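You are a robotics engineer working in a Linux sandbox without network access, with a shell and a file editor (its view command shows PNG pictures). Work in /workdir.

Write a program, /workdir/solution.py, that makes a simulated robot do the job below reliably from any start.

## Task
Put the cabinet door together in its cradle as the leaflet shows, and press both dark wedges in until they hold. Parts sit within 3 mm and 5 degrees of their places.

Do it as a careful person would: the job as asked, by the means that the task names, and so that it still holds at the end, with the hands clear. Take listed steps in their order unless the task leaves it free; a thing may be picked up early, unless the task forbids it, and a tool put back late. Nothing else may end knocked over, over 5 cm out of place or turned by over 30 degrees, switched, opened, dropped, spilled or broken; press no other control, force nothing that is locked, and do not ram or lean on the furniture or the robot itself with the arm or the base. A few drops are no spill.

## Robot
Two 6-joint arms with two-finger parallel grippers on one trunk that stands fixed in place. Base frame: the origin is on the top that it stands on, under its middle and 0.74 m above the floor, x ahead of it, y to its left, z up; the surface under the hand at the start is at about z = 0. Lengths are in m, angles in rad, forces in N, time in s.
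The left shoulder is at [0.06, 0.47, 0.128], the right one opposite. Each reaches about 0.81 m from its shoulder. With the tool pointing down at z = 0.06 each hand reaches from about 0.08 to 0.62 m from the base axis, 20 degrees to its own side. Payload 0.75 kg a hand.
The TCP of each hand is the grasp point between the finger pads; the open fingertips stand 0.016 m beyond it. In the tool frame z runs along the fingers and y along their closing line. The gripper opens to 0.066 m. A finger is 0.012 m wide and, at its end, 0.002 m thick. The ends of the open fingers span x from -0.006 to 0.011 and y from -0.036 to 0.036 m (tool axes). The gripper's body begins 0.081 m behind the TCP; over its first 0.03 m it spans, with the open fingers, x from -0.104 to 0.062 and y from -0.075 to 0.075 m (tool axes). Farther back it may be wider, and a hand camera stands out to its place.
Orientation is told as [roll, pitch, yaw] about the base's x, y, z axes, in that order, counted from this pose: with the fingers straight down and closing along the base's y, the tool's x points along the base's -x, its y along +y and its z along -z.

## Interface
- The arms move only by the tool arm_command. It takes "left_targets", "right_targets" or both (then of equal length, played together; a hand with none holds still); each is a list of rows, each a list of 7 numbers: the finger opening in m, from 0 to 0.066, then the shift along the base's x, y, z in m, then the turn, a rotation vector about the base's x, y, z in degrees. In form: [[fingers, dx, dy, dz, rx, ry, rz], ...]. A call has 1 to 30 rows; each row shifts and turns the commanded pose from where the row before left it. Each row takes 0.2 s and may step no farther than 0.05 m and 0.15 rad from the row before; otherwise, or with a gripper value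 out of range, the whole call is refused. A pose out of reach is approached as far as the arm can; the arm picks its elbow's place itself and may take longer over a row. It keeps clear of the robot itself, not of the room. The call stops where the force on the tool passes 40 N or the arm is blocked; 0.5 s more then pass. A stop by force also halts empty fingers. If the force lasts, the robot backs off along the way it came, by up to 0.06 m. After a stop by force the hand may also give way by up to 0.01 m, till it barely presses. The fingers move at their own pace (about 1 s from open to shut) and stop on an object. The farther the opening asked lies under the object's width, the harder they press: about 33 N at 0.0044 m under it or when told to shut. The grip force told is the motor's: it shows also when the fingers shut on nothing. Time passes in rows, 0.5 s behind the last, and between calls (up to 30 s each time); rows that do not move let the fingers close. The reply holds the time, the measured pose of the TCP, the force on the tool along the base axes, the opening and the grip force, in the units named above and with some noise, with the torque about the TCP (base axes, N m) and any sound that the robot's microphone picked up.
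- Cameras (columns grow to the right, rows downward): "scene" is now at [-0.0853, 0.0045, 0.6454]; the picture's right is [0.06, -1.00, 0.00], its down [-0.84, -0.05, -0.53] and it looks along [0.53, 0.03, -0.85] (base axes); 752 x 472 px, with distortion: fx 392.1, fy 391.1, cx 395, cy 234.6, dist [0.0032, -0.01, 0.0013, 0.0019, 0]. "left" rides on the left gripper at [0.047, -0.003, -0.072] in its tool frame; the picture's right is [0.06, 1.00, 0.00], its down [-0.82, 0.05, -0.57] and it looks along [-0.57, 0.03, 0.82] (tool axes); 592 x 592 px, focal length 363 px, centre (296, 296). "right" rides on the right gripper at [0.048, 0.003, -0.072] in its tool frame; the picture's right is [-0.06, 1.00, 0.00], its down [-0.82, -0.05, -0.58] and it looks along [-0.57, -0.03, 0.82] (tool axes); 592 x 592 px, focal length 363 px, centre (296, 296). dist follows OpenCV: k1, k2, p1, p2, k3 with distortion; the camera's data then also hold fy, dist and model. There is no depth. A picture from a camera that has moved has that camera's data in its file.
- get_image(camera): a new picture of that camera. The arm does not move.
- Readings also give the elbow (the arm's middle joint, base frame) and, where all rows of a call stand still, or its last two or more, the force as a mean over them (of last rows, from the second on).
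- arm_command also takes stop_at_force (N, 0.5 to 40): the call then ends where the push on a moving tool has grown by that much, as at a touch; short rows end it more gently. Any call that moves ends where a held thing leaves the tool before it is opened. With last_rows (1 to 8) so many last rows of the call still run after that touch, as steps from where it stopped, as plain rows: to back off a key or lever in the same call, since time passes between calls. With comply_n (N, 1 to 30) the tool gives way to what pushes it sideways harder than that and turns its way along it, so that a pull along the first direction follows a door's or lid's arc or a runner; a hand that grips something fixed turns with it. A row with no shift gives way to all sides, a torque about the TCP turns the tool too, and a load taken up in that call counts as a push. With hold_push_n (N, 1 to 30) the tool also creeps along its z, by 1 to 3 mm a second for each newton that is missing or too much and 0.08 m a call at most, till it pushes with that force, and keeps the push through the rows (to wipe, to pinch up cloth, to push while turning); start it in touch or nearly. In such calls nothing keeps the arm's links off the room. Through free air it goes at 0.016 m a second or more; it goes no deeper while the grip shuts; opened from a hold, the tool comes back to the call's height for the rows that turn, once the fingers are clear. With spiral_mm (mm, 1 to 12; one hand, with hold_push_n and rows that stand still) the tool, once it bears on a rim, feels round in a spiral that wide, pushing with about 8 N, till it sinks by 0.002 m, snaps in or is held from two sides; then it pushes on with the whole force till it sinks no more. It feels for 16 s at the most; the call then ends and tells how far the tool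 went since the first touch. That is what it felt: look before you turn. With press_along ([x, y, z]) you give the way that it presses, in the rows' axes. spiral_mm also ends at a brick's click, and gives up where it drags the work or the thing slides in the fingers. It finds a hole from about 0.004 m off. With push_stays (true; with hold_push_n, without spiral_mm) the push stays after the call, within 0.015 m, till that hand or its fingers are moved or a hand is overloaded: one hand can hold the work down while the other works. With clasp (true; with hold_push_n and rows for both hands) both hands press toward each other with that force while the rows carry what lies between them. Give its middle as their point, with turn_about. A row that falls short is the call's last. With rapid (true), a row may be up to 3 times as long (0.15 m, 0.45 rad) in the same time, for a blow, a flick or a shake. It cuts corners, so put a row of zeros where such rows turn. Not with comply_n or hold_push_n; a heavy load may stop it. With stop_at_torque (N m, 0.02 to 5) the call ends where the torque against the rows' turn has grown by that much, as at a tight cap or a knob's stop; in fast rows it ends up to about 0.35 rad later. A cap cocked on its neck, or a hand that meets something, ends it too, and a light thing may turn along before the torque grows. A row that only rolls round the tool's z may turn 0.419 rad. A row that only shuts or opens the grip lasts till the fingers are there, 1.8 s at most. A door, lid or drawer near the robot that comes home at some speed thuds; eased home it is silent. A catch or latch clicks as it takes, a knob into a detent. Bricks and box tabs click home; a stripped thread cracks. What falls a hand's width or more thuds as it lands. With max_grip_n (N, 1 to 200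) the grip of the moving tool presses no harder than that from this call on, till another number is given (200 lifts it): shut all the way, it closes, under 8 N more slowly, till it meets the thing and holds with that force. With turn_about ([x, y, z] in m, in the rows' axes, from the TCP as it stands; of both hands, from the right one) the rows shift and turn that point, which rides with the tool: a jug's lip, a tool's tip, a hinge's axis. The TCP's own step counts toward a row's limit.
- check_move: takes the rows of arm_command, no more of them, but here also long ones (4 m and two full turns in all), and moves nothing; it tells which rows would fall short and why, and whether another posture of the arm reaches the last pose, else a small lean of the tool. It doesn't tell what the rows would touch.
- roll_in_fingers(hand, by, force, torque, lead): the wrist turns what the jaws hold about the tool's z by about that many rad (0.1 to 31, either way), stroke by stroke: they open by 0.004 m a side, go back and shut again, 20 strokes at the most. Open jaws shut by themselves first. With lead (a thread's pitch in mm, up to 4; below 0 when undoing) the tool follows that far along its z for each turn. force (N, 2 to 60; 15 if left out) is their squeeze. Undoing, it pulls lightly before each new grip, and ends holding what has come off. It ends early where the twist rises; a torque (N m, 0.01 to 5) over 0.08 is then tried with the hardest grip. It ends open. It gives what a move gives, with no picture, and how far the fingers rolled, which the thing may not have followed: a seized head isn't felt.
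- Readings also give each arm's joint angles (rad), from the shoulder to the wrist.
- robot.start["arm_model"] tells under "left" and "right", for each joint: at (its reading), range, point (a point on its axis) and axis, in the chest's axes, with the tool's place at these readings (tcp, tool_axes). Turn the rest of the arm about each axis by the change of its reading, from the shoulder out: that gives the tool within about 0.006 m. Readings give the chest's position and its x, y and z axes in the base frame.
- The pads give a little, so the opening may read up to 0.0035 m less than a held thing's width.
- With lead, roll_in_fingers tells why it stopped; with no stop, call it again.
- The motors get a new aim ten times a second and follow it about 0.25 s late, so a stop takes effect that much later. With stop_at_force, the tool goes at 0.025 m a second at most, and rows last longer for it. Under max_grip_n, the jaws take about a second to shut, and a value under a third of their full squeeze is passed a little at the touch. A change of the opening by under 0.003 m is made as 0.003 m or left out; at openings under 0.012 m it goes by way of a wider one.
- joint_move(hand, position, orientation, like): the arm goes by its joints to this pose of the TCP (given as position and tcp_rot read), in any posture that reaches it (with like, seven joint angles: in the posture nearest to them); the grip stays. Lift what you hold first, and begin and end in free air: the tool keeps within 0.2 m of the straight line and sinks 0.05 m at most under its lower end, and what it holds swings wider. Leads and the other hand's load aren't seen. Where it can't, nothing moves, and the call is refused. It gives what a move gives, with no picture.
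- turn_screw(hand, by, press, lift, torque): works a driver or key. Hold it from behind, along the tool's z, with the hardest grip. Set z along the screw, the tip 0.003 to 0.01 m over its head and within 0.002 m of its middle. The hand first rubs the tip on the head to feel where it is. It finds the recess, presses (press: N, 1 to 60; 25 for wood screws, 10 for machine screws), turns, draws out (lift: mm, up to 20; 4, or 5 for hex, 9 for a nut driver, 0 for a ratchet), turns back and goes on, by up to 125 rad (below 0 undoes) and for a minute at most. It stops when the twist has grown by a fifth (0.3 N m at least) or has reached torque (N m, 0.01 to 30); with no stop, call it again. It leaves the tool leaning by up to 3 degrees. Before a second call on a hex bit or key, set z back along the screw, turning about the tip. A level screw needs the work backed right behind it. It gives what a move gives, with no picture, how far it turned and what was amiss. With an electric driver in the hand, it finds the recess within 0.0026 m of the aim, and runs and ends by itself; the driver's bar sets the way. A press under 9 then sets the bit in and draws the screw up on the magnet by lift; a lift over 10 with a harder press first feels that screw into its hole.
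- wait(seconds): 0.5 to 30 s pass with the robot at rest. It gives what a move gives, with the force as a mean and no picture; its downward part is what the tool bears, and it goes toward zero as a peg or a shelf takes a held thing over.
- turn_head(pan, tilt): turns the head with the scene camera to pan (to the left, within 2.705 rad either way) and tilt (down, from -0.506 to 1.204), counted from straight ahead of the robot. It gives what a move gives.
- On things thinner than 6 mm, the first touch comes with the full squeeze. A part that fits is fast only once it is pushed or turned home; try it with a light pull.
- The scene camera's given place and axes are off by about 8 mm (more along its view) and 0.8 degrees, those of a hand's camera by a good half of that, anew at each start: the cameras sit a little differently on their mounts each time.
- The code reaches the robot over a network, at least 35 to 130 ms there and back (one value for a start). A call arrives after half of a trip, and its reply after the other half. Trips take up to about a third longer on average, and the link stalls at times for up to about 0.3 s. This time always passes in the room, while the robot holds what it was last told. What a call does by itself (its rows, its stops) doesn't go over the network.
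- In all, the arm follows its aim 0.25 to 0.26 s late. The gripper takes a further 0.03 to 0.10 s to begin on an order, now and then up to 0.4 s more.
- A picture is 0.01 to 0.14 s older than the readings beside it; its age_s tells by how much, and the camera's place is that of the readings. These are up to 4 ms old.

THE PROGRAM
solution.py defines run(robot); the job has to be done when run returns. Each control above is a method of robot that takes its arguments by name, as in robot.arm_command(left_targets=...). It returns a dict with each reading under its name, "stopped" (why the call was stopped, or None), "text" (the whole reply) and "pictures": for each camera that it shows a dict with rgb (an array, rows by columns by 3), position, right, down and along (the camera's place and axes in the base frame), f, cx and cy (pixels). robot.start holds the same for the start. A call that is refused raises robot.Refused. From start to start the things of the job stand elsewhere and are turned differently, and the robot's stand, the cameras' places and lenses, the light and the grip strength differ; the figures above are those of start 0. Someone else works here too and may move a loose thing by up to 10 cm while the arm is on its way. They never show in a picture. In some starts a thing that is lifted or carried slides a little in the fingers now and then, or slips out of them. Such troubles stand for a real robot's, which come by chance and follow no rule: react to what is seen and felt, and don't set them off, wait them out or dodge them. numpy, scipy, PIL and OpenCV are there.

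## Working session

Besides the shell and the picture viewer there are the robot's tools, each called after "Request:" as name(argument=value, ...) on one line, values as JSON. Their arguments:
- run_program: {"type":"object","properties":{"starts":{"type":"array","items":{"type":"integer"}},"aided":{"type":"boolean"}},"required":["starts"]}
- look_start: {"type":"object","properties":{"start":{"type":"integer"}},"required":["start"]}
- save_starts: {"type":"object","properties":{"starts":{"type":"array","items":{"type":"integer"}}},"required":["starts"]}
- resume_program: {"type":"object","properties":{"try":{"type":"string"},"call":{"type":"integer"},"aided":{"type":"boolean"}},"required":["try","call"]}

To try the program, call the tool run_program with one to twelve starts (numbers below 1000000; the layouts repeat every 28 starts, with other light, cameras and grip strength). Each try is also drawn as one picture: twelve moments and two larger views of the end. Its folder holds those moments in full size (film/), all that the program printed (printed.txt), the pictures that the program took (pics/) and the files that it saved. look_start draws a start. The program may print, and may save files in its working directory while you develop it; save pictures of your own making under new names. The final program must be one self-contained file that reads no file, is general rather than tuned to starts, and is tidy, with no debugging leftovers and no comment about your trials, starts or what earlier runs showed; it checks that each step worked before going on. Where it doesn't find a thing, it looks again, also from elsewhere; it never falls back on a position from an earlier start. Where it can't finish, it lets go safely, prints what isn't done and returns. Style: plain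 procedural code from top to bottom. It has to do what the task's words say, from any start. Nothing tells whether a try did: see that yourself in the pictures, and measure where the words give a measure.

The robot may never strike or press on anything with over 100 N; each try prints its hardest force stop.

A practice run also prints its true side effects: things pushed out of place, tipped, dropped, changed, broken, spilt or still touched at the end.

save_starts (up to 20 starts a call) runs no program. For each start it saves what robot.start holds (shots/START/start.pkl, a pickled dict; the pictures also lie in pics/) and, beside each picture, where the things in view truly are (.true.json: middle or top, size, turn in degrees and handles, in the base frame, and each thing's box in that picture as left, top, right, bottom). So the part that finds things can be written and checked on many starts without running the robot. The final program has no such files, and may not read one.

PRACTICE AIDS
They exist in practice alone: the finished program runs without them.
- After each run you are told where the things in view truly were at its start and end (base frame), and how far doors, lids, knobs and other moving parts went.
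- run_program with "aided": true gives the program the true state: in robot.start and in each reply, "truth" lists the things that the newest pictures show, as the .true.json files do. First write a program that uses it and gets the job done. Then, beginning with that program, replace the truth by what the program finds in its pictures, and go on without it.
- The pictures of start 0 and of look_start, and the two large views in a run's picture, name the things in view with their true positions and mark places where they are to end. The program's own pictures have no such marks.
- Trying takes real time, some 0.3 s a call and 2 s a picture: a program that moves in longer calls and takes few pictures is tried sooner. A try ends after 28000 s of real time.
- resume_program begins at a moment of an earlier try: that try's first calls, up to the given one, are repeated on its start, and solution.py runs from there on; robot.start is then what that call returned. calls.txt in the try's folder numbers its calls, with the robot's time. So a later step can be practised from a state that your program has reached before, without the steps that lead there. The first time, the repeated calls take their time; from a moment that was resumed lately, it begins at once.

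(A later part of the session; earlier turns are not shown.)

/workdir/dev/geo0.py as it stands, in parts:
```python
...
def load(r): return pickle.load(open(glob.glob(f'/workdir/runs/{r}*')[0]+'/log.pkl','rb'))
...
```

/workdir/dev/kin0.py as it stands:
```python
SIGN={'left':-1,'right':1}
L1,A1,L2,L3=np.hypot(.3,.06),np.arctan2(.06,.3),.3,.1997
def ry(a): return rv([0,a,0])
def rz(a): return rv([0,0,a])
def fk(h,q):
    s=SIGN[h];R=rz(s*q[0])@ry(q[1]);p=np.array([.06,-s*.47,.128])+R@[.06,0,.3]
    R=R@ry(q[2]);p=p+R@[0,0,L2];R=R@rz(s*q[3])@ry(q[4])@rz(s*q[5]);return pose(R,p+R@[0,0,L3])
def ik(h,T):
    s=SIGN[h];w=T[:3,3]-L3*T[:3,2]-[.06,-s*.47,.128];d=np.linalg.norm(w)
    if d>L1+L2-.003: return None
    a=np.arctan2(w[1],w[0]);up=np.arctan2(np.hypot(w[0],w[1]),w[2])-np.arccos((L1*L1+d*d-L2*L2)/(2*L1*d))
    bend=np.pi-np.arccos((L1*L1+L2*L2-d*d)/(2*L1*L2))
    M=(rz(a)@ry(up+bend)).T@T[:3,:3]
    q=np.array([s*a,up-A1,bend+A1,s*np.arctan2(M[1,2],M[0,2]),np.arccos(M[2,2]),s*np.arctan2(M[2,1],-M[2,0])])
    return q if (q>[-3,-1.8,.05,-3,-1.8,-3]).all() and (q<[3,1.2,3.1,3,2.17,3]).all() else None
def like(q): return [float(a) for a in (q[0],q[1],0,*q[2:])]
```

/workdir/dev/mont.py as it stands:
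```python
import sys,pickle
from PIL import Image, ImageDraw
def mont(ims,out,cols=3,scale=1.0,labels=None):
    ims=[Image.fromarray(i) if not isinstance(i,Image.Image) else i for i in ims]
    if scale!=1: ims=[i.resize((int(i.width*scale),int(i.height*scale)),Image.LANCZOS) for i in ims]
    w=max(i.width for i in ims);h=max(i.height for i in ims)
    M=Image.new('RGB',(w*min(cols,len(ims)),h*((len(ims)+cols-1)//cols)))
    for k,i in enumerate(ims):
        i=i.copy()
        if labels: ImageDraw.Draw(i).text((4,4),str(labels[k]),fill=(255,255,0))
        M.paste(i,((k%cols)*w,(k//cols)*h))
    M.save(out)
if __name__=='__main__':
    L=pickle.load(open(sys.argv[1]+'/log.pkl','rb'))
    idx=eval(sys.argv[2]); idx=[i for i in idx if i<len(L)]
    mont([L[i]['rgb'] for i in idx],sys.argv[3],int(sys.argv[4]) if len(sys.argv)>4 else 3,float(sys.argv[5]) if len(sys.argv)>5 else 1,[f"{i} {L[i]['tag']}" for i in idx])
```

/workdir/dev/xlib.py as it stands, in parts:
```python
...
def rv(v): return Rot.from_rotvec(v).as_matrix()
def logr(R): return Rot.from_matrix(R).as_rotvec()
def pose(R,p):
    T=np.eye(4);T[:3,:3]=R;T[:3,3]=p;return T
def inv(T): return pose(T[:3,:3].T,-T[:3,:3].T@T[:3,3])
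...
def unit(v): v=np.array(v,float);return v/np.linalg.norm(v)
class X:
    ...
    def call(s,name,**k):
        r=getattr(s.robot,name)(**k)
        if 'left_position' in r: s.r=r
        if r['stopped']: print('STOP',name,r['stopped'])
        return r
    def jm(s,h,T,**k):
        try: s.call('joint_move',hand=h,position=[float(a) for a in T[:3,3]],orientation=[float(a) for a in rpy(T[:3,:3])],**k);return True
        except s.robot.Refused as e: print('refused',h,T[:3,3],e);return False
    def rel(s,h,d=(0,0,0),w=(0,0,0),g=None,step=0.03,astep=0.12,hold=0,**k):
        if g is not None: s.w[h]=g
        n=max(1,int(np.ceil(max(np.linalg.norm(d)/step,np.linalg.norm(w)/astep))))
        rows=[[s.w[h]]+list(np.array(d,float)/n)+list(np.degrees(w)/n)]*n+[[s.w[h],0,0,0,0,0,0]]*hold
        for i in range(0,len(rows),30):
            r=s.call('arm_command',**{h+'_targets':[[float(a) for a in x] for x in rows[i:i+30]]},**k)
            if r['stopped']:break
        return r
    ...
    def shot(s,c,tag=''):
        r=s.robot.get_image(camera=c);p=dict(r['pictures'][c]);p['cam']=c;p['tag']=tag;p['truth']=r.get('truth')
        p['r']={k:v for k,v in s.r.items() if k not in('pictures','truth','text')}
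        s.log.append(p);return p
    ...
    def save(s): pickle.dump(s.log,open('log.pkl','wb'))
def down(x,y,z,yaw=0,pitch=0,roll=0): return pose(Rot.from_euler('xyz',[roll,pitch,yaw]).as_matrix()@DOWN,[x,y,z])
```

```bash
cd /workdir/dev && cat > e5.py <<'E'
import time,os
def run(robot):
    x=X(robot);rng=np.random.default_rng(3)
    for h in('left','right'):
        x.rel(h,(0,0,0.30-x.r[h+'_position'][2]))
    park={h:[0.0,-0.5,1.6,0,1.9,0] for h in SIGN}
    for h in SIGN: x.jm(h,fk(h,park[h]),like=like(park[h]))
    x.call('turn_head',pan=0.0,tilt=1.0)
    def look(h,eye,at):
        best=None
        for a in np.arange(24)*np.pi/12:
            z=unit(np.array(at)-eye);xx=unit(np.cross([np.cos(a),np.sin(a),.01],z))
            T=pose(np.array([xx,np.cross(z,xx),z]).T,eye)@inv(x.mount[h]);q=ik(h,T)
            if q is None or abs(q[4])<.3: continue
            c=-T[2,3]
            if best is None or c<best[0]: best=c,T,q
        if best is None: print('no view',eye);return
        x.jm(h,best[1],like=like(best[2]));x.call('wait',seconds=0.5)
    R0=np.array([[0,0,1.],[1,0,0],[0,1,0]]).T
    for eye,at,P in (((.25,.10,.46),(.25,.10,.2),(.25,.16,.24)),):
        for k,roll in enumerate((0,np.pi/2,np.pi,-np.pi/2)):
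            T=pose(R0@rz(roll+.001),P);q=ik('right',T)
            if q is None: print('no ik',roll);continue
            x.jm('right',T,like=like(q))
            if k==0: look('left',np.array(eye),at)
            for g in(.066,.02) if k%2==0 else (.066,):
                x.rel('right',g=g);x.call('wait',seconds=0.5);x.shot('left',f'r{k} g{g}');x.shot('right',f'own{g}') if k==0 else 0
            x.shot('scene',f's{k}')
    x.jm('left',fk('left',park['left']),like=like(park['left']))
    h='right';steps=[]
    for P,tilt in(((.28,-.05,.24),.6),((.3,-.25,.2),.2),((.3,.05,.3),.9)):
        T=pose(rv([tilt,0,0])@down(0,0,0,np.pi/2)[:3,:3],P);q=ik(h,T);x.jm(h,T,like=like(q));cmd=T;d=np.zeros(6);v=rng.choice([-1,1],6)
        steps.append((q,np.delete(x.r[h+'_joint angles'],2),x.r[h+'_position'],x.r[h+'_contact_force']))
        for k in range(60):
            v=np.where(rng.random(6)<.2,-v,v);v=np.where(np.abs(d)>.03,-np.sign(d),v);d=d+v*rng.uniform(0,.007,6)
            N=fk(h,q+d);x.rel(h,N[:3,3]-cmd[:3,3],logr(N[:3,:3]@cmd[:3,:3].T));cmd=N
            steps.append((q+d,np.delete(x.r[h+'_joint angles'],2),x.r[h+'_position'],x.r[h+'_contact_force']))
            if k%20==19:
                for _ in range(3):
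                    x.call('wait',seconds=1.0);steps.append((q+d,np.delete(x.r[h+'_joint angles'],2),x.r[h+'_position'],x.r[h+'_contact_force']))
    pickle.dump(steps,open('steps.pkl','wb'))
    x.save()
E
cat xlib.py kin0.py e5.py > ../solution.py
```

```text
(no output)
```

Request:
run_program(starts=[1,13])

```text
start 1: the program ran to its end; ended at 229 s after 246 calls; force stops 0; side effects: none; picture: runs/010_start1/film.png
truly, at the start (base frame, m): upper stile middle [0.483, -0.077, 0.023], turned 104.0 degrees; end rail middle [0.159, 0.121, 0.01], turned 34.0 degrees; middle rail middle [0.33, 0.458, 0.01], turned 66.0 degrees; end rail middle [0.477, 0.244, 0.01], turned 161.0 degrees; raised panel middle [0.334, -0.3, 0.074], turned -90.0 degrees; raised panel middle [0.398, -0.3, 0.074], turned -90.0 degrees; dark wedge middle [0.25, -0.258, 0.028], turned -90.0 degrees; dark wedge middle [0.25, -0.302, 0.028], turned -90.0 degrees; lower stile middle [0.315, 0.03, 0.035], turned -90.0 degrees; door leaflet middle [0.675, 0.024, 0.133], turned -85.0 degrees
truly, at the end (base frame, m): upper stile middle [0.483, -0.077, 0.023], turned 104.0 degrees; end rail middle [0.159, 0.121, 0.01], turned 34.0 degrees; middle rail middle [0.33, 0.458, 0.01], turned 66.0 degrees; end rail middle [0.477, 0.244, 0.01], turned 161.0 degrees; raised panel middle [0.334, -0.3, 0.074], turned -90.0 degrees; raised panel middle [0.398, -0.3, 0.074], turned -90.0 degrees; dark wedge middle [0.25, -0.258, 0.028], turned -90.0 degrees; dark wedge middle [0.25, -0.302, 0.028], turned -90.0 degrees; lower stile middle [0.315, 0.03, 0.035], turned -90.0 degrees; door leaflet middle [0.675, 0.024, 0.133], turned -85.0 degrees

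start 13: the program ran to its end; ended at 237 s after 246 calls; force stops 0; side effects: none; picture: runs/010_start13/film.png
truly, at the start (base frame, m): upper stile middle [0.134, 0.068, 0.023], turned -76.0 degrees; end rail middle [0.424, 0.067, 0.01], turned 28.0 degrees; middle rail middle [0.49, 0.321, 0.01], turned 137.0 degrees; end rail middle [0.334, 0.459, 0.01], turned -112.0 degrees; raised panel middle [0.334, -0.3, 0.074], turned -90.0 degrees; raised panel middle [0.398, -0.3, 0.074], turned -90.0 degrees; dark wedge middle [0.25, -0.258, 0.028], turned -90.0 degrees; dark wedge middle [0.25, -0.302, 0.028], turned -90.0 degrees; lower stile middle [0.315, 0.03, 0.035], turned -90.0 degrees; door leaflet middle [0.67, 0.167, 0.133], turned -83.0 degrees
truly, at the end (base frame, m): upper stile middle [0.134, 0.068, 0.023], turned -76.0 degrees; end rail middle [0.424, 0.067, 0.01], turned 28.0 degrees; middle rail middle [0.49, 0.321, 0.01], turned 137.0 degrees; end rail middle [0.334, 0.459, 0.01], turned -112.0 degrees; raised panel middle [0.334, -0.3, 0.074], turned -90.0 degrees; raised panel middle [0.398, -0.3, 0.074], turned -90.0 degrees; dark wedge middle [0.25, -0.258, 0.028], turned -90.0 degrees; dark wedge middle [0.25, -0.302, 0.028], turned -90.0 degrees; lower stile middle [0.315, 0.03, 0.035], turned -90.0 degrees; door leaflet middle [0.67, 0.167, 0.133], turned -83.0 degrees
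```

```bash
cd /workdir && python3 dev/mont.py runs/010_start1 "[0,2,5,7,9,12,1,3]" v/a.png 4 0.8; python3 - <<'E'
import pickle,numpy as np,cv2
np.set_printoptions(precision=1,suppress=True,linewidth=200)
L=pickle.load(open('/workdir/runs/010_start1/log.pkl','rb'));print([(i,p['cam'],p['tag']) for i,p in enumerate(L)])
im=np.full((900,1500,3),255,np.uint8)
for si,s in enumerate((1,13)):
    st=pickle.load(open(f'/workdir/runs/010_start{s}/steps.pkl','rb'));n=len(st)//3
    for b in range(3):
        c=np.array([x[0] for x in st[b*n:(b+1)*n]]);m=np.array([x[1] for x in st[b*n:(b+1)*n]])
        print(s,b,'min',((m-c).min(0)*1000),'max',((m-c).max(0)*1000))
        if b<2:
          for j in range(6):
            pts=np.c_[125+j*250+(c[:,j]-c[0,j])*2500,110+(si*2+b)*220-(m[:,j]-c[0,j]-(m-c)[:,j].mean())*2500].astype(np.int32)
            cv2.polylines(im,[pts],False,(200,0,0),1)
            for p in pts: cv2.circle(im,tuple(map(int,p)),2,(0,0,200),-1)
cv2.imwrite('/workdir/v/b.png',im)
E
```

```text
[(0, 'left', 'r0 g0.066'), (1, 'right', 'own0.066'), (2, 'left', 'r0 g0.02'), (3, 'right', 'own0.02'), (4, 'scene', 's0'), (5, 'left', 'r1 g0.066'), (6, 'scene', 's1'), (7, 'left', 'r2 g0.066'), (8, 'left', 'r2 g0.02'), (9, 'scene', 's2'), (10, 'left', 'r3 g0.066'), (11, 'scene', 's3')]
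1 0 min [-7.9  6.3 -2.1 -9.7 -3.7 -9.5] max [ 8.1 31.1 16.8  1.8 11.1  8.9]
1 1 min [ -8.4   2.1  -3.3  -8.2  -6.1 -10.3] max [ 8.5 24.6 19.9  2.7  8.2  7.2]
1 2 min [ -8.    7.5  -3.1 -13.3  -1.5  -8.9] max [ 5.4 35.4 19.6  4.8 12.   8.1]
13 0 min [ -9.2   5.3  -4.1 -10.8  -1.9 -12.7] max [ 8.4 32.1 18.8  5.5  9.9  8.5]
13 1 min [-8.6  1.8 -2.3 -9.6 -6.2 -8.7] max [ 7.7 23.9 23.4  6.7 10.6  8.9]
13 2 min [ -9.9   5.5  -6.3 -13.   -4.5 -15.9] max [ 7.4 36.9 27.6  5.1 13.3  6.2]
```

View /workdir/v/a.png

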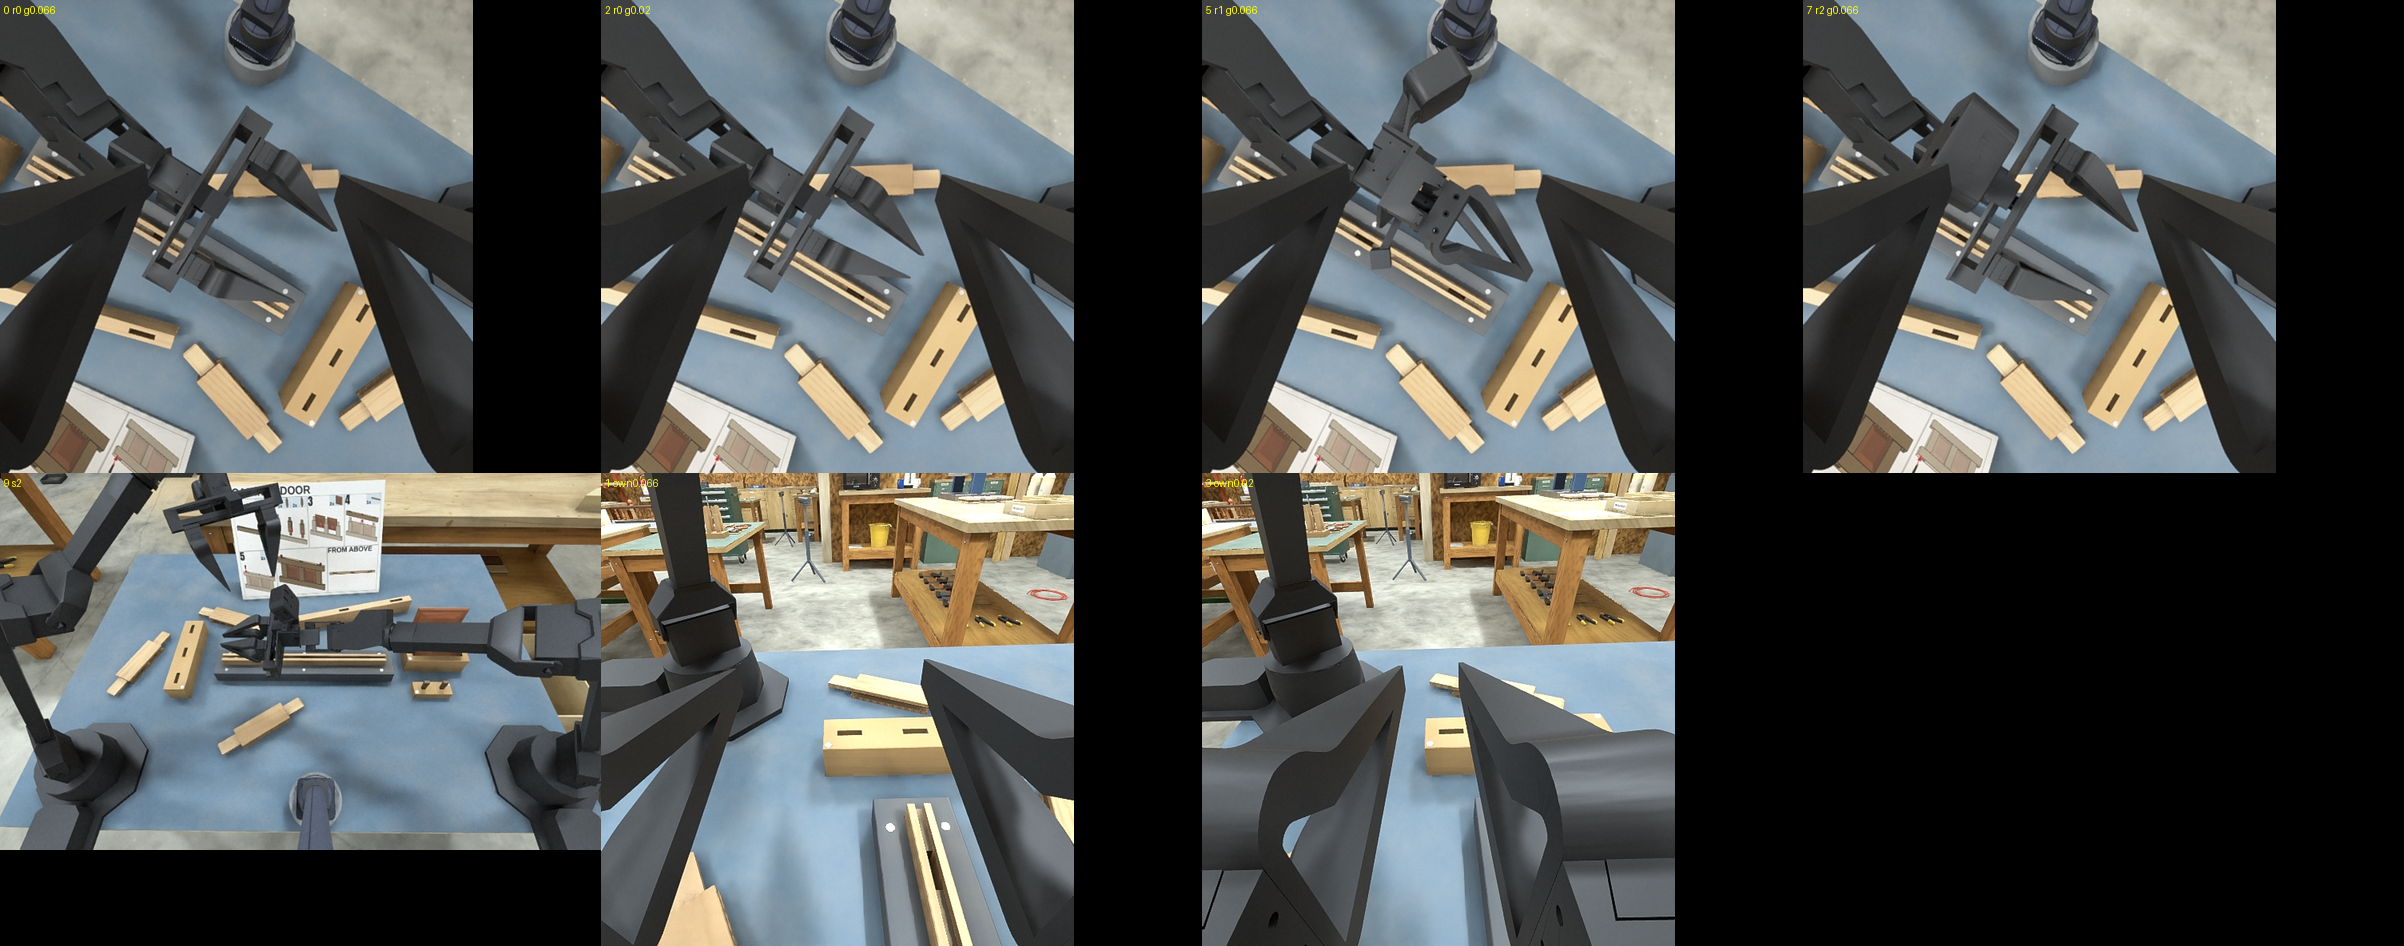

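View /workdir/v/b.png

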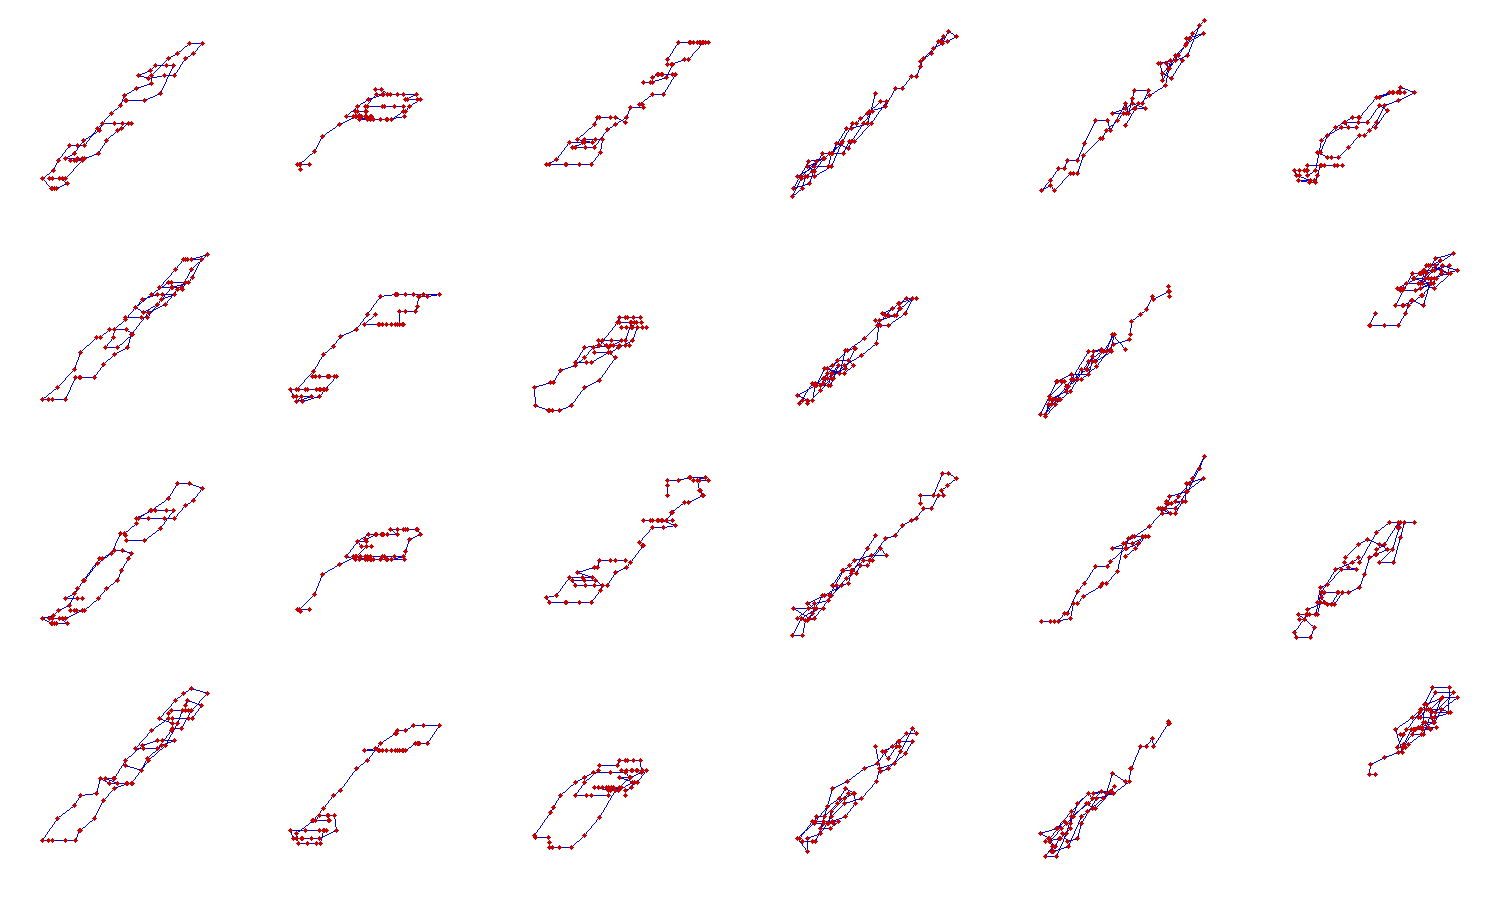

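```bash
mkdir -p /workdir/src && cd /workdir/src && cat > a_base.py <<'E'
"""Puts the cabinet door together in its cradle and presses the two wedges in.

The cradle and the racks are found first. Every later picture is fitted to
their edges, which calibrates both arms as the work goes on. Each part is then
found, picked up, measured in the hand, handed over where that gives a better
hold, steered into its place and checked there.

Poses are 4 x 4 matrices in the base frame. A part's own axes are x through
its thickness, y along the door and z upward, as it sits in the finished door.
"""
import cv2
import numpy as np
from scipy.spatial import ConvexHull
from scipy.spatial.transform import Rotation

HANDS = ("left", "right")
OTHER = {"left": "right", "right": "left"}
OPEN = 0.066


# ---------------------------------------------------------------- poses

def rotation(vector):
    return cv2.Rodrigues(np.asarray(vector, float))[0]


def pose(axes=np.eye(3), place=(0, 0, 0)):
    result = np.eye(4)
    result[:3, :3] = axes
    result[:3, 3] = place
    return result


def shift(x=0.0, y=0.0, z=0.0):
    return pose(place=(x, y, z))


def turn(x=0.0, y=0.0, z=0.0):
    return pose(rotation((x, y, z)))


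def inverse(frame):
    return pose(frame[:3, :3].T, -frame[:3, :3].T @ frame[:3, 3])


def apply(frame, points):
    return np.asarray(points) @ frame[:3, :3].T + frame[:3, 3]


def nudged(frame, change):
    """The frame shifted by change[:3] and turned about its origin by change[3:]."""
    return pose(rotation(change[3:]) @ frame[:3, :3], frame[:3, 3] + change[:3])


def difference(goal, frame):
    """The change that nudges frame onto goal."""
    spin = Rotation.from_matrix(goal[:3, :3] @ frame[:3, :3].T).as_rotvec()
    return np.r_[goal[:3, 3] - frame[:3, 3], spin]


def length(vector):
    return float(np.linalg.norm(vector))


def unit(vector):
    return np.asarray(vector, float) / length(vector)


def spread_of(place, angle):
    """Covariance of a pose that is known to so many metres and radians."""
    return np.diag(np.r_[np.ones(3) * place, np.ones(3) * angle] ** 2)


def carried_to(origin, point):
    """Maps a small change of a body, told at origin, to the same change told at point."""
    result = np.eye(6)
    result[:3, 3:] = np.cross(np.eye(3), point - origin).T
    return result


E
cat > b_kin.py <<'E'
# ---------------------------------------------------------------- arms

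SIDE = {"left": -1.0, "right": 1.0}
SHOULDER = {"left": np.array([0.06, 0.47, 0.128]), "right": np.array([0.06, -0.47, 0.128])}
UPPER_ARM = np.array([0.06, 0.0, 0.3])
FOREARM, WRIST = 0.3, 0.1997
JOINT_AXIS = (2, 1, 1, 2, 1, 2)
LOWEST = np.array([-2.95, -1.7, 0.12, -2.95, -1.75, -2.95])
HIGHEST = np.array([2.95, 1.15, 3.0, 2.95, 2.12, 2.95])
TOOL_DOWN = np.diag([-1.0, 1.0, -1.0])

# An arm's errors: its base (shift, turn), its six joint zeros, its camera's mount (shift, turn).
ERROR_SPREAD = np.r_[[0.010] * 3, [0.015] * 3, 0.01, 0.012, 0.012, 0.045, 0.035, 0.045,
                     [0.005] * 3, [0.008] * 3]
NO_ERRORS = np.zeros(18)


def about(axis, angles):
    """Rotations about one of the three axes, for an array of angles."""
    result = np.zeros(np.shape(angles) + (3, 3))
    i, j = (axis + 1) % 3, (axis + 2) % 3
    result[..., axis, axis] = 1
    result[..., i, i] = result[..., j, j] = np.cos(angles)
    result[..., j, i] = np.sin(angles)
    result[..., i, j] = -np.sin(angles)
    return result


def links(hand, joints, errors):
    """Axes and origins of the six links; the last one has its origin at the TCP."""
    joints = np.asarray(joints) + errors[6:12]
    axes = rotation(errors[3:6])
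    origin = SHOULDER[hand] + errors[:3] + np.zeros(joints.shape[:-1] + (3,))
    all_axes, origins = [], []
    for k, axis in enumerate(JOINT_AXIS):
        if k == 2:
            origin = origin + axes @ UPPER_ARM
        if k in (3, 5):
            origin = origin + axes[..., 2] * (FOREARM if k == 3 else WRIST)
        axes = axes @ about(axis, joints[..., k] * (SIDE[hand] if axis == 2 else 1))
        all_axes.append(axes)
        origins.append(origin)
    return all_axes, origins


def tool_pose(hand, joints, errors):
    axes, origins = links(hand, joints, errors)
    return pose(axes[5], origins[5])


def postures(hand, tools, errors):
    """Joint readings for an array of tool poses, with the wrist either way round; NaN if none."""
    base = rotation(errors[3:6])
    wrist = (tools[..., :3, 3] - WRIST * tools[..., :3, 2] - SHOULDER[hand] - errors[:3]) @ base
    upper, lean = length(UPPER_ARM), np.arctan2(UPPER_ARM[0], UPPER_ARM[2])
    reach = np.linalg.norm(wrist, axis=-1)
    reach = np.where((reach < upper + FOREARM - 0.004) & (reach > 0.1), reach, np.nan)
    waist = np.arctan2(wrist[..., 1], wrist[..., 0])
    rise = (np.arctan2(np.hypot(wrist[..., 0], wrist[..., 1]), wrist[..., 2])
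            - np.arccos((upper ** 2 + reach ** 2 - FOREARM ** 2) / (2 * upper * reach)))
    bend = np.arccos((reach ** 2 - upper ** 2 - FOREARM ** 2) / (2 * upper * FOREARM))
    rest = np.swapaxes(base @ about(2, waist) @ about(1, rise + bend), -1, -2) @ tools[..., :3, :3]
    result = []
    for way in (1, -1):
        joints = np.stack([
            SIDE[hand] * waist, rise - lean, bend + lean,
            SIDE[hand] * np.arctan2(way * rest[..., 1, 2], way * rest[..., 0, 2]),
            way * np.arccos(np.clip(rest[..., 2, 2], -1, 1)),
            SIDE[hand] * np.arctan2(way * rest[..., 2, 1], -way * rest[..., 2, 0])], -1) - errors[6:12]
        joints[~((joints > LOWEST) & (joints < HIGHEST)).all(-1)] = np.nan
        result.append(joints)
    return np.array(result)


def camera_model(arm, joints):
    """The hand camera's pose at these readings, and how it changes with the arm's errors."""
    hand, errors = arm["hand"], arm["errors"]
    axes, origins = links(hand, joints, errors)
    camera = pose(axes[5], origins[5]) @ nudged(arm["mount"], errors[12:])
    slope = np.zeros((6, 18))
    slope[:, :6] = carried_to(origins[0], camera[:3, 3])
    for k, axis in enumerate(JOINT_AXIS):
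        line = axes[k][:, axis] * (SIDE[hand] if axis == 2 else 1)
        slope[:, 6 + k] = np.r_[np.cross(line, camera[:3, 3] - origins[k]), line]
    slope[:3, 12:15] = slope[3:, 15:] = axes[5]
    return camera, slope


def calibrate(arm):
    """Fits the arm's errors to all the camera poses that its pictures have given."""
    for _ in range(3):
        weight = np.diag(ERROR_SPREAD ** -2.0)
        pull = -weight @ arm["errors"]
        for joints, seen, trust in arm["sightings"]:
            camera, slope = camera_model(arm, joints)
            miss = difference(seen, camera)
            trust = trust / (1 + (miss @ trust @ miss / 40 if arm["settled"] else 0))
            weight += slope.T @ trust @ slope
            pull += slope.T @ trust @ miss
        arm["doubt"] = np.linalg.inv(weight)
        arm["errors"] = arm["errors"] + arm["doubt"] @ pull


E
cd ../dev && cat > /tmp/t.py <<'E'
import sys,pickle;sys.path.insert(0,'/workdir/dev')
exec(open('/workdir/src/a_base.py').read()+open('/workdir/src/b_kin.py').read())
np.set_printoptions(precision=2,suppress=True,linewidth=200)
out=pickle.load(open('/workdir/dev/cal1.pkl','rb'));arms={}
for st in out:
  for h in HANDS:
    R=[x for x in out[st] if x['cam']==h][:15];Q=[np.delete(a['r'][h+'_joint angles'],2) for a in R]
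    S=[(q,a['pose'],np.linalg.inv(np.linalg.inv(a['H']/4)+spread_of(.0004,.0012))) for q,a in zip(Q,R)]
    line=''
    for n in(2,3,4,6,9,15):
        arm=dict(hand=h,errors=np.zeros(18),mount=inverse(tool_pose(h,Q[0],NO_ERRORS))@R[0]['told'],sightings=S[:n],settled=False);calibrate(arm)
        r=np.array([difference(s[1],camera_model(arm,s[0])[0]) for s in S]);arms[st,h,n]=arm
        line+=' | %.2f %.2f'%(np.sqrt((r[:,:3]**2).sum(1).mean())*1000,np.degrees(np.sqrt((r[:,3:]**2).sum(1).mean())))
    print(st,h,line,(arm['errors']*1000).round(0))
    print('   tool err vs 15:',[round(1000*np.sqrt(np.mean([length(difference(tool_pose(h,q,arms[st,h,n]['errors']),tool_pose(h,q,arm['errors']))[:3])**2 for q in Q])),1) for n in(2,3,4,6,9)])
    T=tool_pose(h,Q[3],arm['errors']);assert np.nanmin(np.abs(postures(h,T,arm['errors'])-Q[3]).max(1))<1e-6
pickle.dump(arms,open('/workdir/dev/arms.pkl','wb'))
E
python3 /tmp/t.py
```

```text
1 left  | 1.10 0.28 | 1.29 0.12 | 0.86 0.13 | 0.74 0.11 | 0.69 0.10 | 0.68 0.10 [  1.  -0.  -0.   2.   2.  -2.   1.   1.  -8. -11.  18.  30.  -3.  -2.  -6.   5.  -4.  -1.]
   tool err vs 15: [np.float64(1.3), np.float64(2.3), np.float64(0.9), np.float64(0.3), np.float64(0.3)]
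1 right  | 3.99 0.65 | 0.82 0.16 | 0.82 0.16 | 0.82 0.16 | 0.82 0.15 | 0.80 0.14 [ -2.   0.  -0.  -0. -14.   3.   1.   6.  11. -15. -20. -23.   6.   3.  -5.  -1.   2.  -1.]
   tool err vs 15: [np.float64(4.4), np.float64(0.5), np.float64(0.5), np.float64(0.3), np.float64(0.4)]
13 left  | 2.23 0.67 | 1.36 0.14 | 1.16 0.16 | 0.96 0.16 | 0.88 0.14 | 0.83 0.13 [  1.  -0.   2.   3.   7.  -3.   1.  -1.  -4. -11.   9. -72.  -3.   1.   4.   8.   3.   2.]
   tool err vs 15: [np.float64(2.6), np.float64(0.9), np.float64(1.9), np.float64(0.5), np.float64(0.2)]
13 right  | 2.98 0.38 | 1.31 0.22 | 1.05 0.21 | 0.98 0.16 | 0.95 0.16 | 0.83 0.16 [ -5.  -4.  -1.   7.   7. -16.  -7.  -4. -10.  75.  -9. -13.   2.   4.  -5.  -3.   3.  -1.]
   tool err vs 15: [np.float64(4.9), np.float64(2.6), np.float64(1.3), np.float64(1.0), np.float64(0.9)]
6 left  | 1.89 0.49 | 1.25 0.21 | 1.26 0.21 | 1.22 0.24 | 1.04 0.20 | 0.99 0.18 [ -1.   1.  -1.   0.   5.   5.  -2.  -7.  -1.  25.  -7. -16.   4.   2.  -2.   7.   2.   0.]
   tool err vs 15: [np.float64(3.0), np.float64(0.5), np.float64(0.6), np.float64(1.0), np.float64(0.4)]/tmp/t.py:16: RuntimeWarning: All-NaN slice encountered
  T=tool_pose(h,Q[3],arm['errors']);assert np.nanmin(np.abs(postures(h,T,arm['errors'])-Q[3]).max(1))<1e-6
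Traceback (most recent call last):
  File "/tmp/t.py", line 16, in <module>
    T=tool_pose(h,Q[3],arm['errors']);assert np.nanmin(np.abs(postures(h,T,arm['errors'])-Q[3]).max(1))<1e-6
                                             ^^^^^^^^^^^^^^^^^^^^^^^^^^^^^^^^^^^^^^^^^^^^^^^^^^^^^^^^^^^^^^^
AssertionError
```

```bash
cd /workdir/dev && sed -i 's/;assert.*$//; /tool err vs/d' /tmp/t.py && python3 /tmp/t.py >/dev/null && cat > rect.py <<'E'
import sys,pickle
exec(open('/workdir/src/a_base.py').read()+open('/workdir/src/b_kin.py').read())
arms=pickle.load(open('/workdir/dev/arms.pkl','rb'))
st=int(sys.argv[1]);L=pickle.load(open(f'/workdir/runs/010_start{st}/log.pkl','rb'))
q=lambda p,h:np.delete(p['r'][h+'_joint angles'],2)
def rect(i,axis,level,S=2.6):
    p=L[i];C=camera_model(arms[st,'left',15],q(p,'left'))[0];T=tool_pose('right',q(p,'right'),arms[st,'right',15]['errors'])
    print(i,'camera in tool',(inverse(T)@C)[:3,3].round(3))
    z,u=np.meshgrid(np.arange(-260*S,30*S)/S/1000,np.arange(-120*S,100*S)/S/1000)
    P=np.zeros(z.shape+(3,));P[...,2]=z;P[...,axis]=u;P[...,1-axis]=level
    X=apply(inverse(C)@T,P);uv=(X[...,:2]/X[...,2:]*p['f']+[p['cx']-.5,p['cy']-.5]).astype(np.float32)
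    im=cv2.remap(p['rgb'],uv[...,0],uv[...,1],cv2.INTER_CUBIC);im=(255*(im/255.)**.6).astype(np.uint8)
    for a in range(-260,30,20):
        x=int((a+260)*S);im[::3,x]=(255,0,0);cv2.putText(im,str(a),(x+2,12),0,.35,(255,0,0))
    for a in range(-120,100,20):
        y=int((a+120)*S);im[y,::3]=(255,0,0);cv2.putText(im,str(a),(2,y+12),0,.35,(255,0,0))
    return im
im=np.vstack([np.hstack([rect(5,0,0),rect(10,0,0)]),np.hstack([rect(0,1,0),rect(8,1,0)])])
cv2.imwrite('/workdir/v/a.png',im[...,::-1])
E
python3 rect.py 1
```

```text
5 camera in tool [ 0.024 -0.234 -0.077]
10 camera in tool [-0.023  0.235 -0.079]
0 camera in tool [ 0.234  0.024 -0.076]
8 camera in tool [-0.235 -0.022 -0.078]
```

View /workdir/v/a.png

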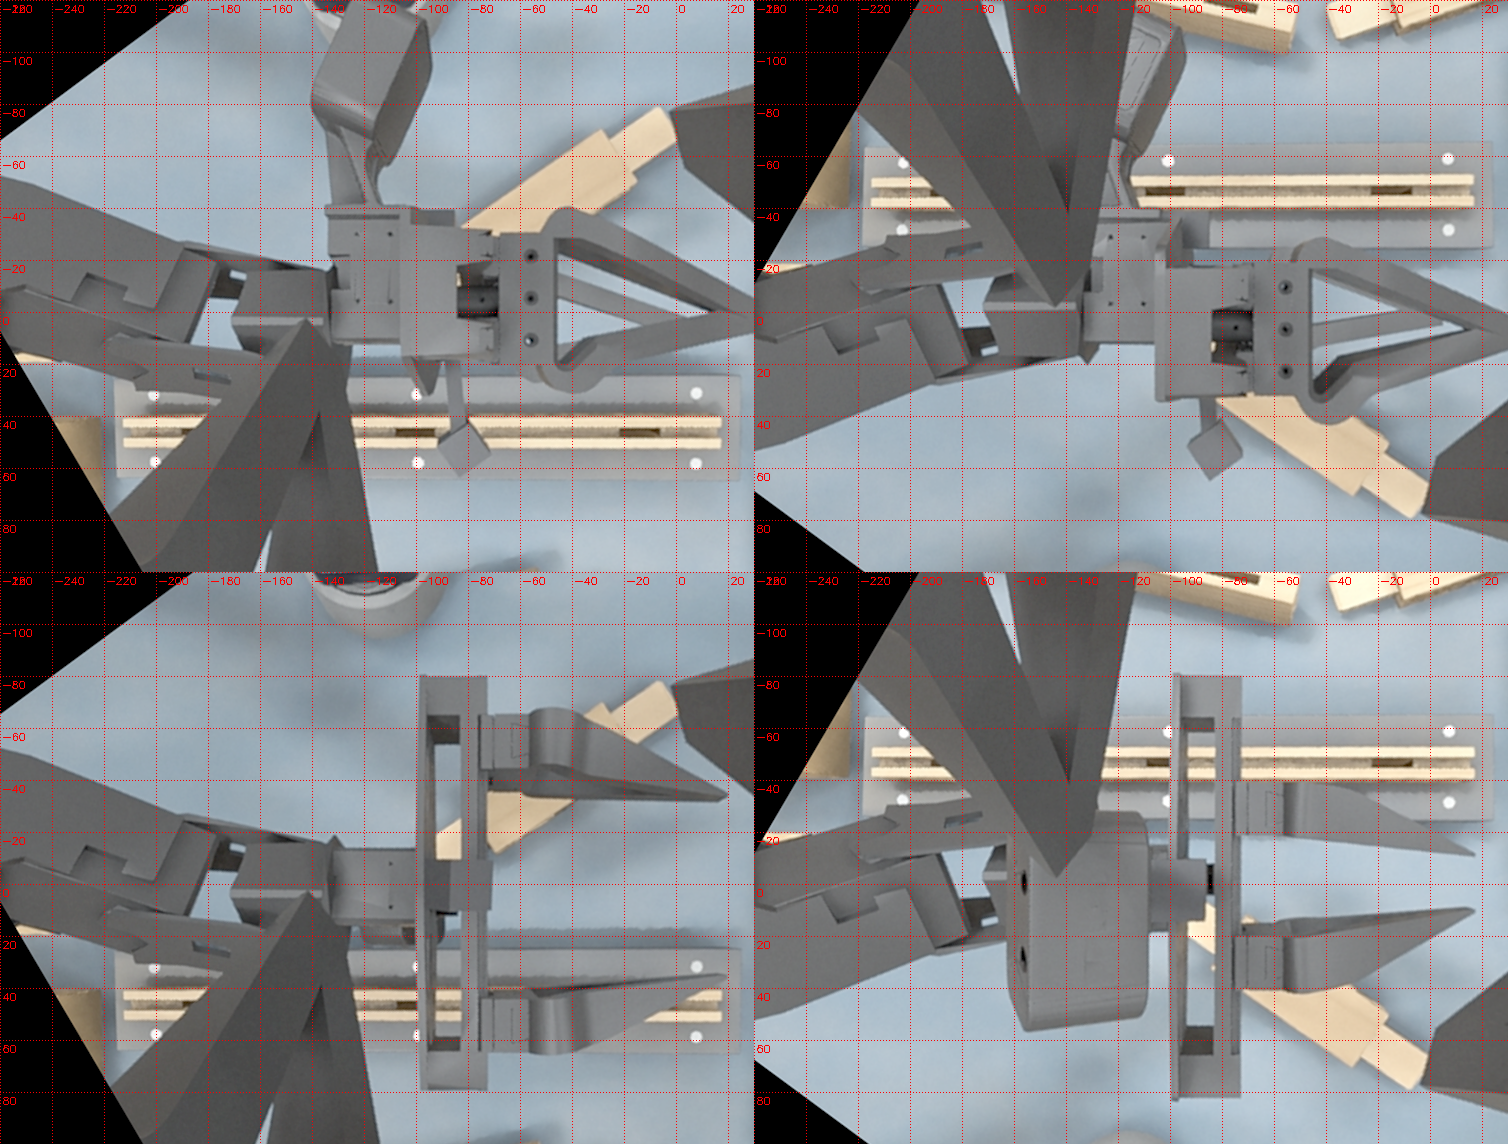

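```bash
cd /workdir
python3 - <<'E'
import pickle,json,numpy as np,cv2
np.set_printoptions(precision=3,suppress=True,linewidth=200)
P=[]
for s in range(40):
    r=pickle.load(open(f'/workdir/shots/{s}/start.pkl','rb'));P.append(r['left_position']+r['right_position']+r['head pan, tilt']+[r['pictures']['scene']['f']]+r['chest position'])
P=np.array(P);print(P.min(0),P.max(0))
print([t for t in json.load(open('/workdir/shots/2/pics/000_scene.true.json'))['things'] if 'leaf' in t['name']])
ims=[]
for st in(1,13,6,20):
    L=pickle.load(open(f'/workdir/runs/009_start{st}/log.pkl','rb'))
    t=[t for t in json.load(open(f'/workdir/shots/{st}/pics/000_scene.true.json'))['things'] if 'leaf' in t['name']][0]
    sc=[]
    for i,p in enumerate(L[1:29],1):
        d=np.array(t['centre'])-p['position'];d/=np.linalg.norm(d)
        if d@p['along']>.78: sc.append((-abs(d[1]),i))
    for _,i in sorted(sc)[:1]: ims.append(cv2.resize(L[i]['rgb'],(470,470)));print(st,i)
ims.append(cv2.resize(L[0]['rgb'],(750,470)))
cv2.imwrite('/workdir/v/a.png',np.hstack(ims[-4:])[...,::-1])
E
```

```text
[  0.266   0.023   0.202   0.271  -0.411   0.236  -0.288   0.771 315.5    -0.     -0.      0.128] [  0.397   0.471   0.295   0.42   -0.152   0.328   0.237   1.189 418.9     0.      0.      0.128]
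[{'name': 'door leaflet', 'centre': [0.664, -0.02, 0.133], 'size': [0.42, 0.193, 0.265], 'yaw': -85.0, 'tilt': 0, 'foot_top_z': [0.0, 0.265], 'box': [356, -20, 582, 108]}]
1 17
13 22
6 27
20 2
```

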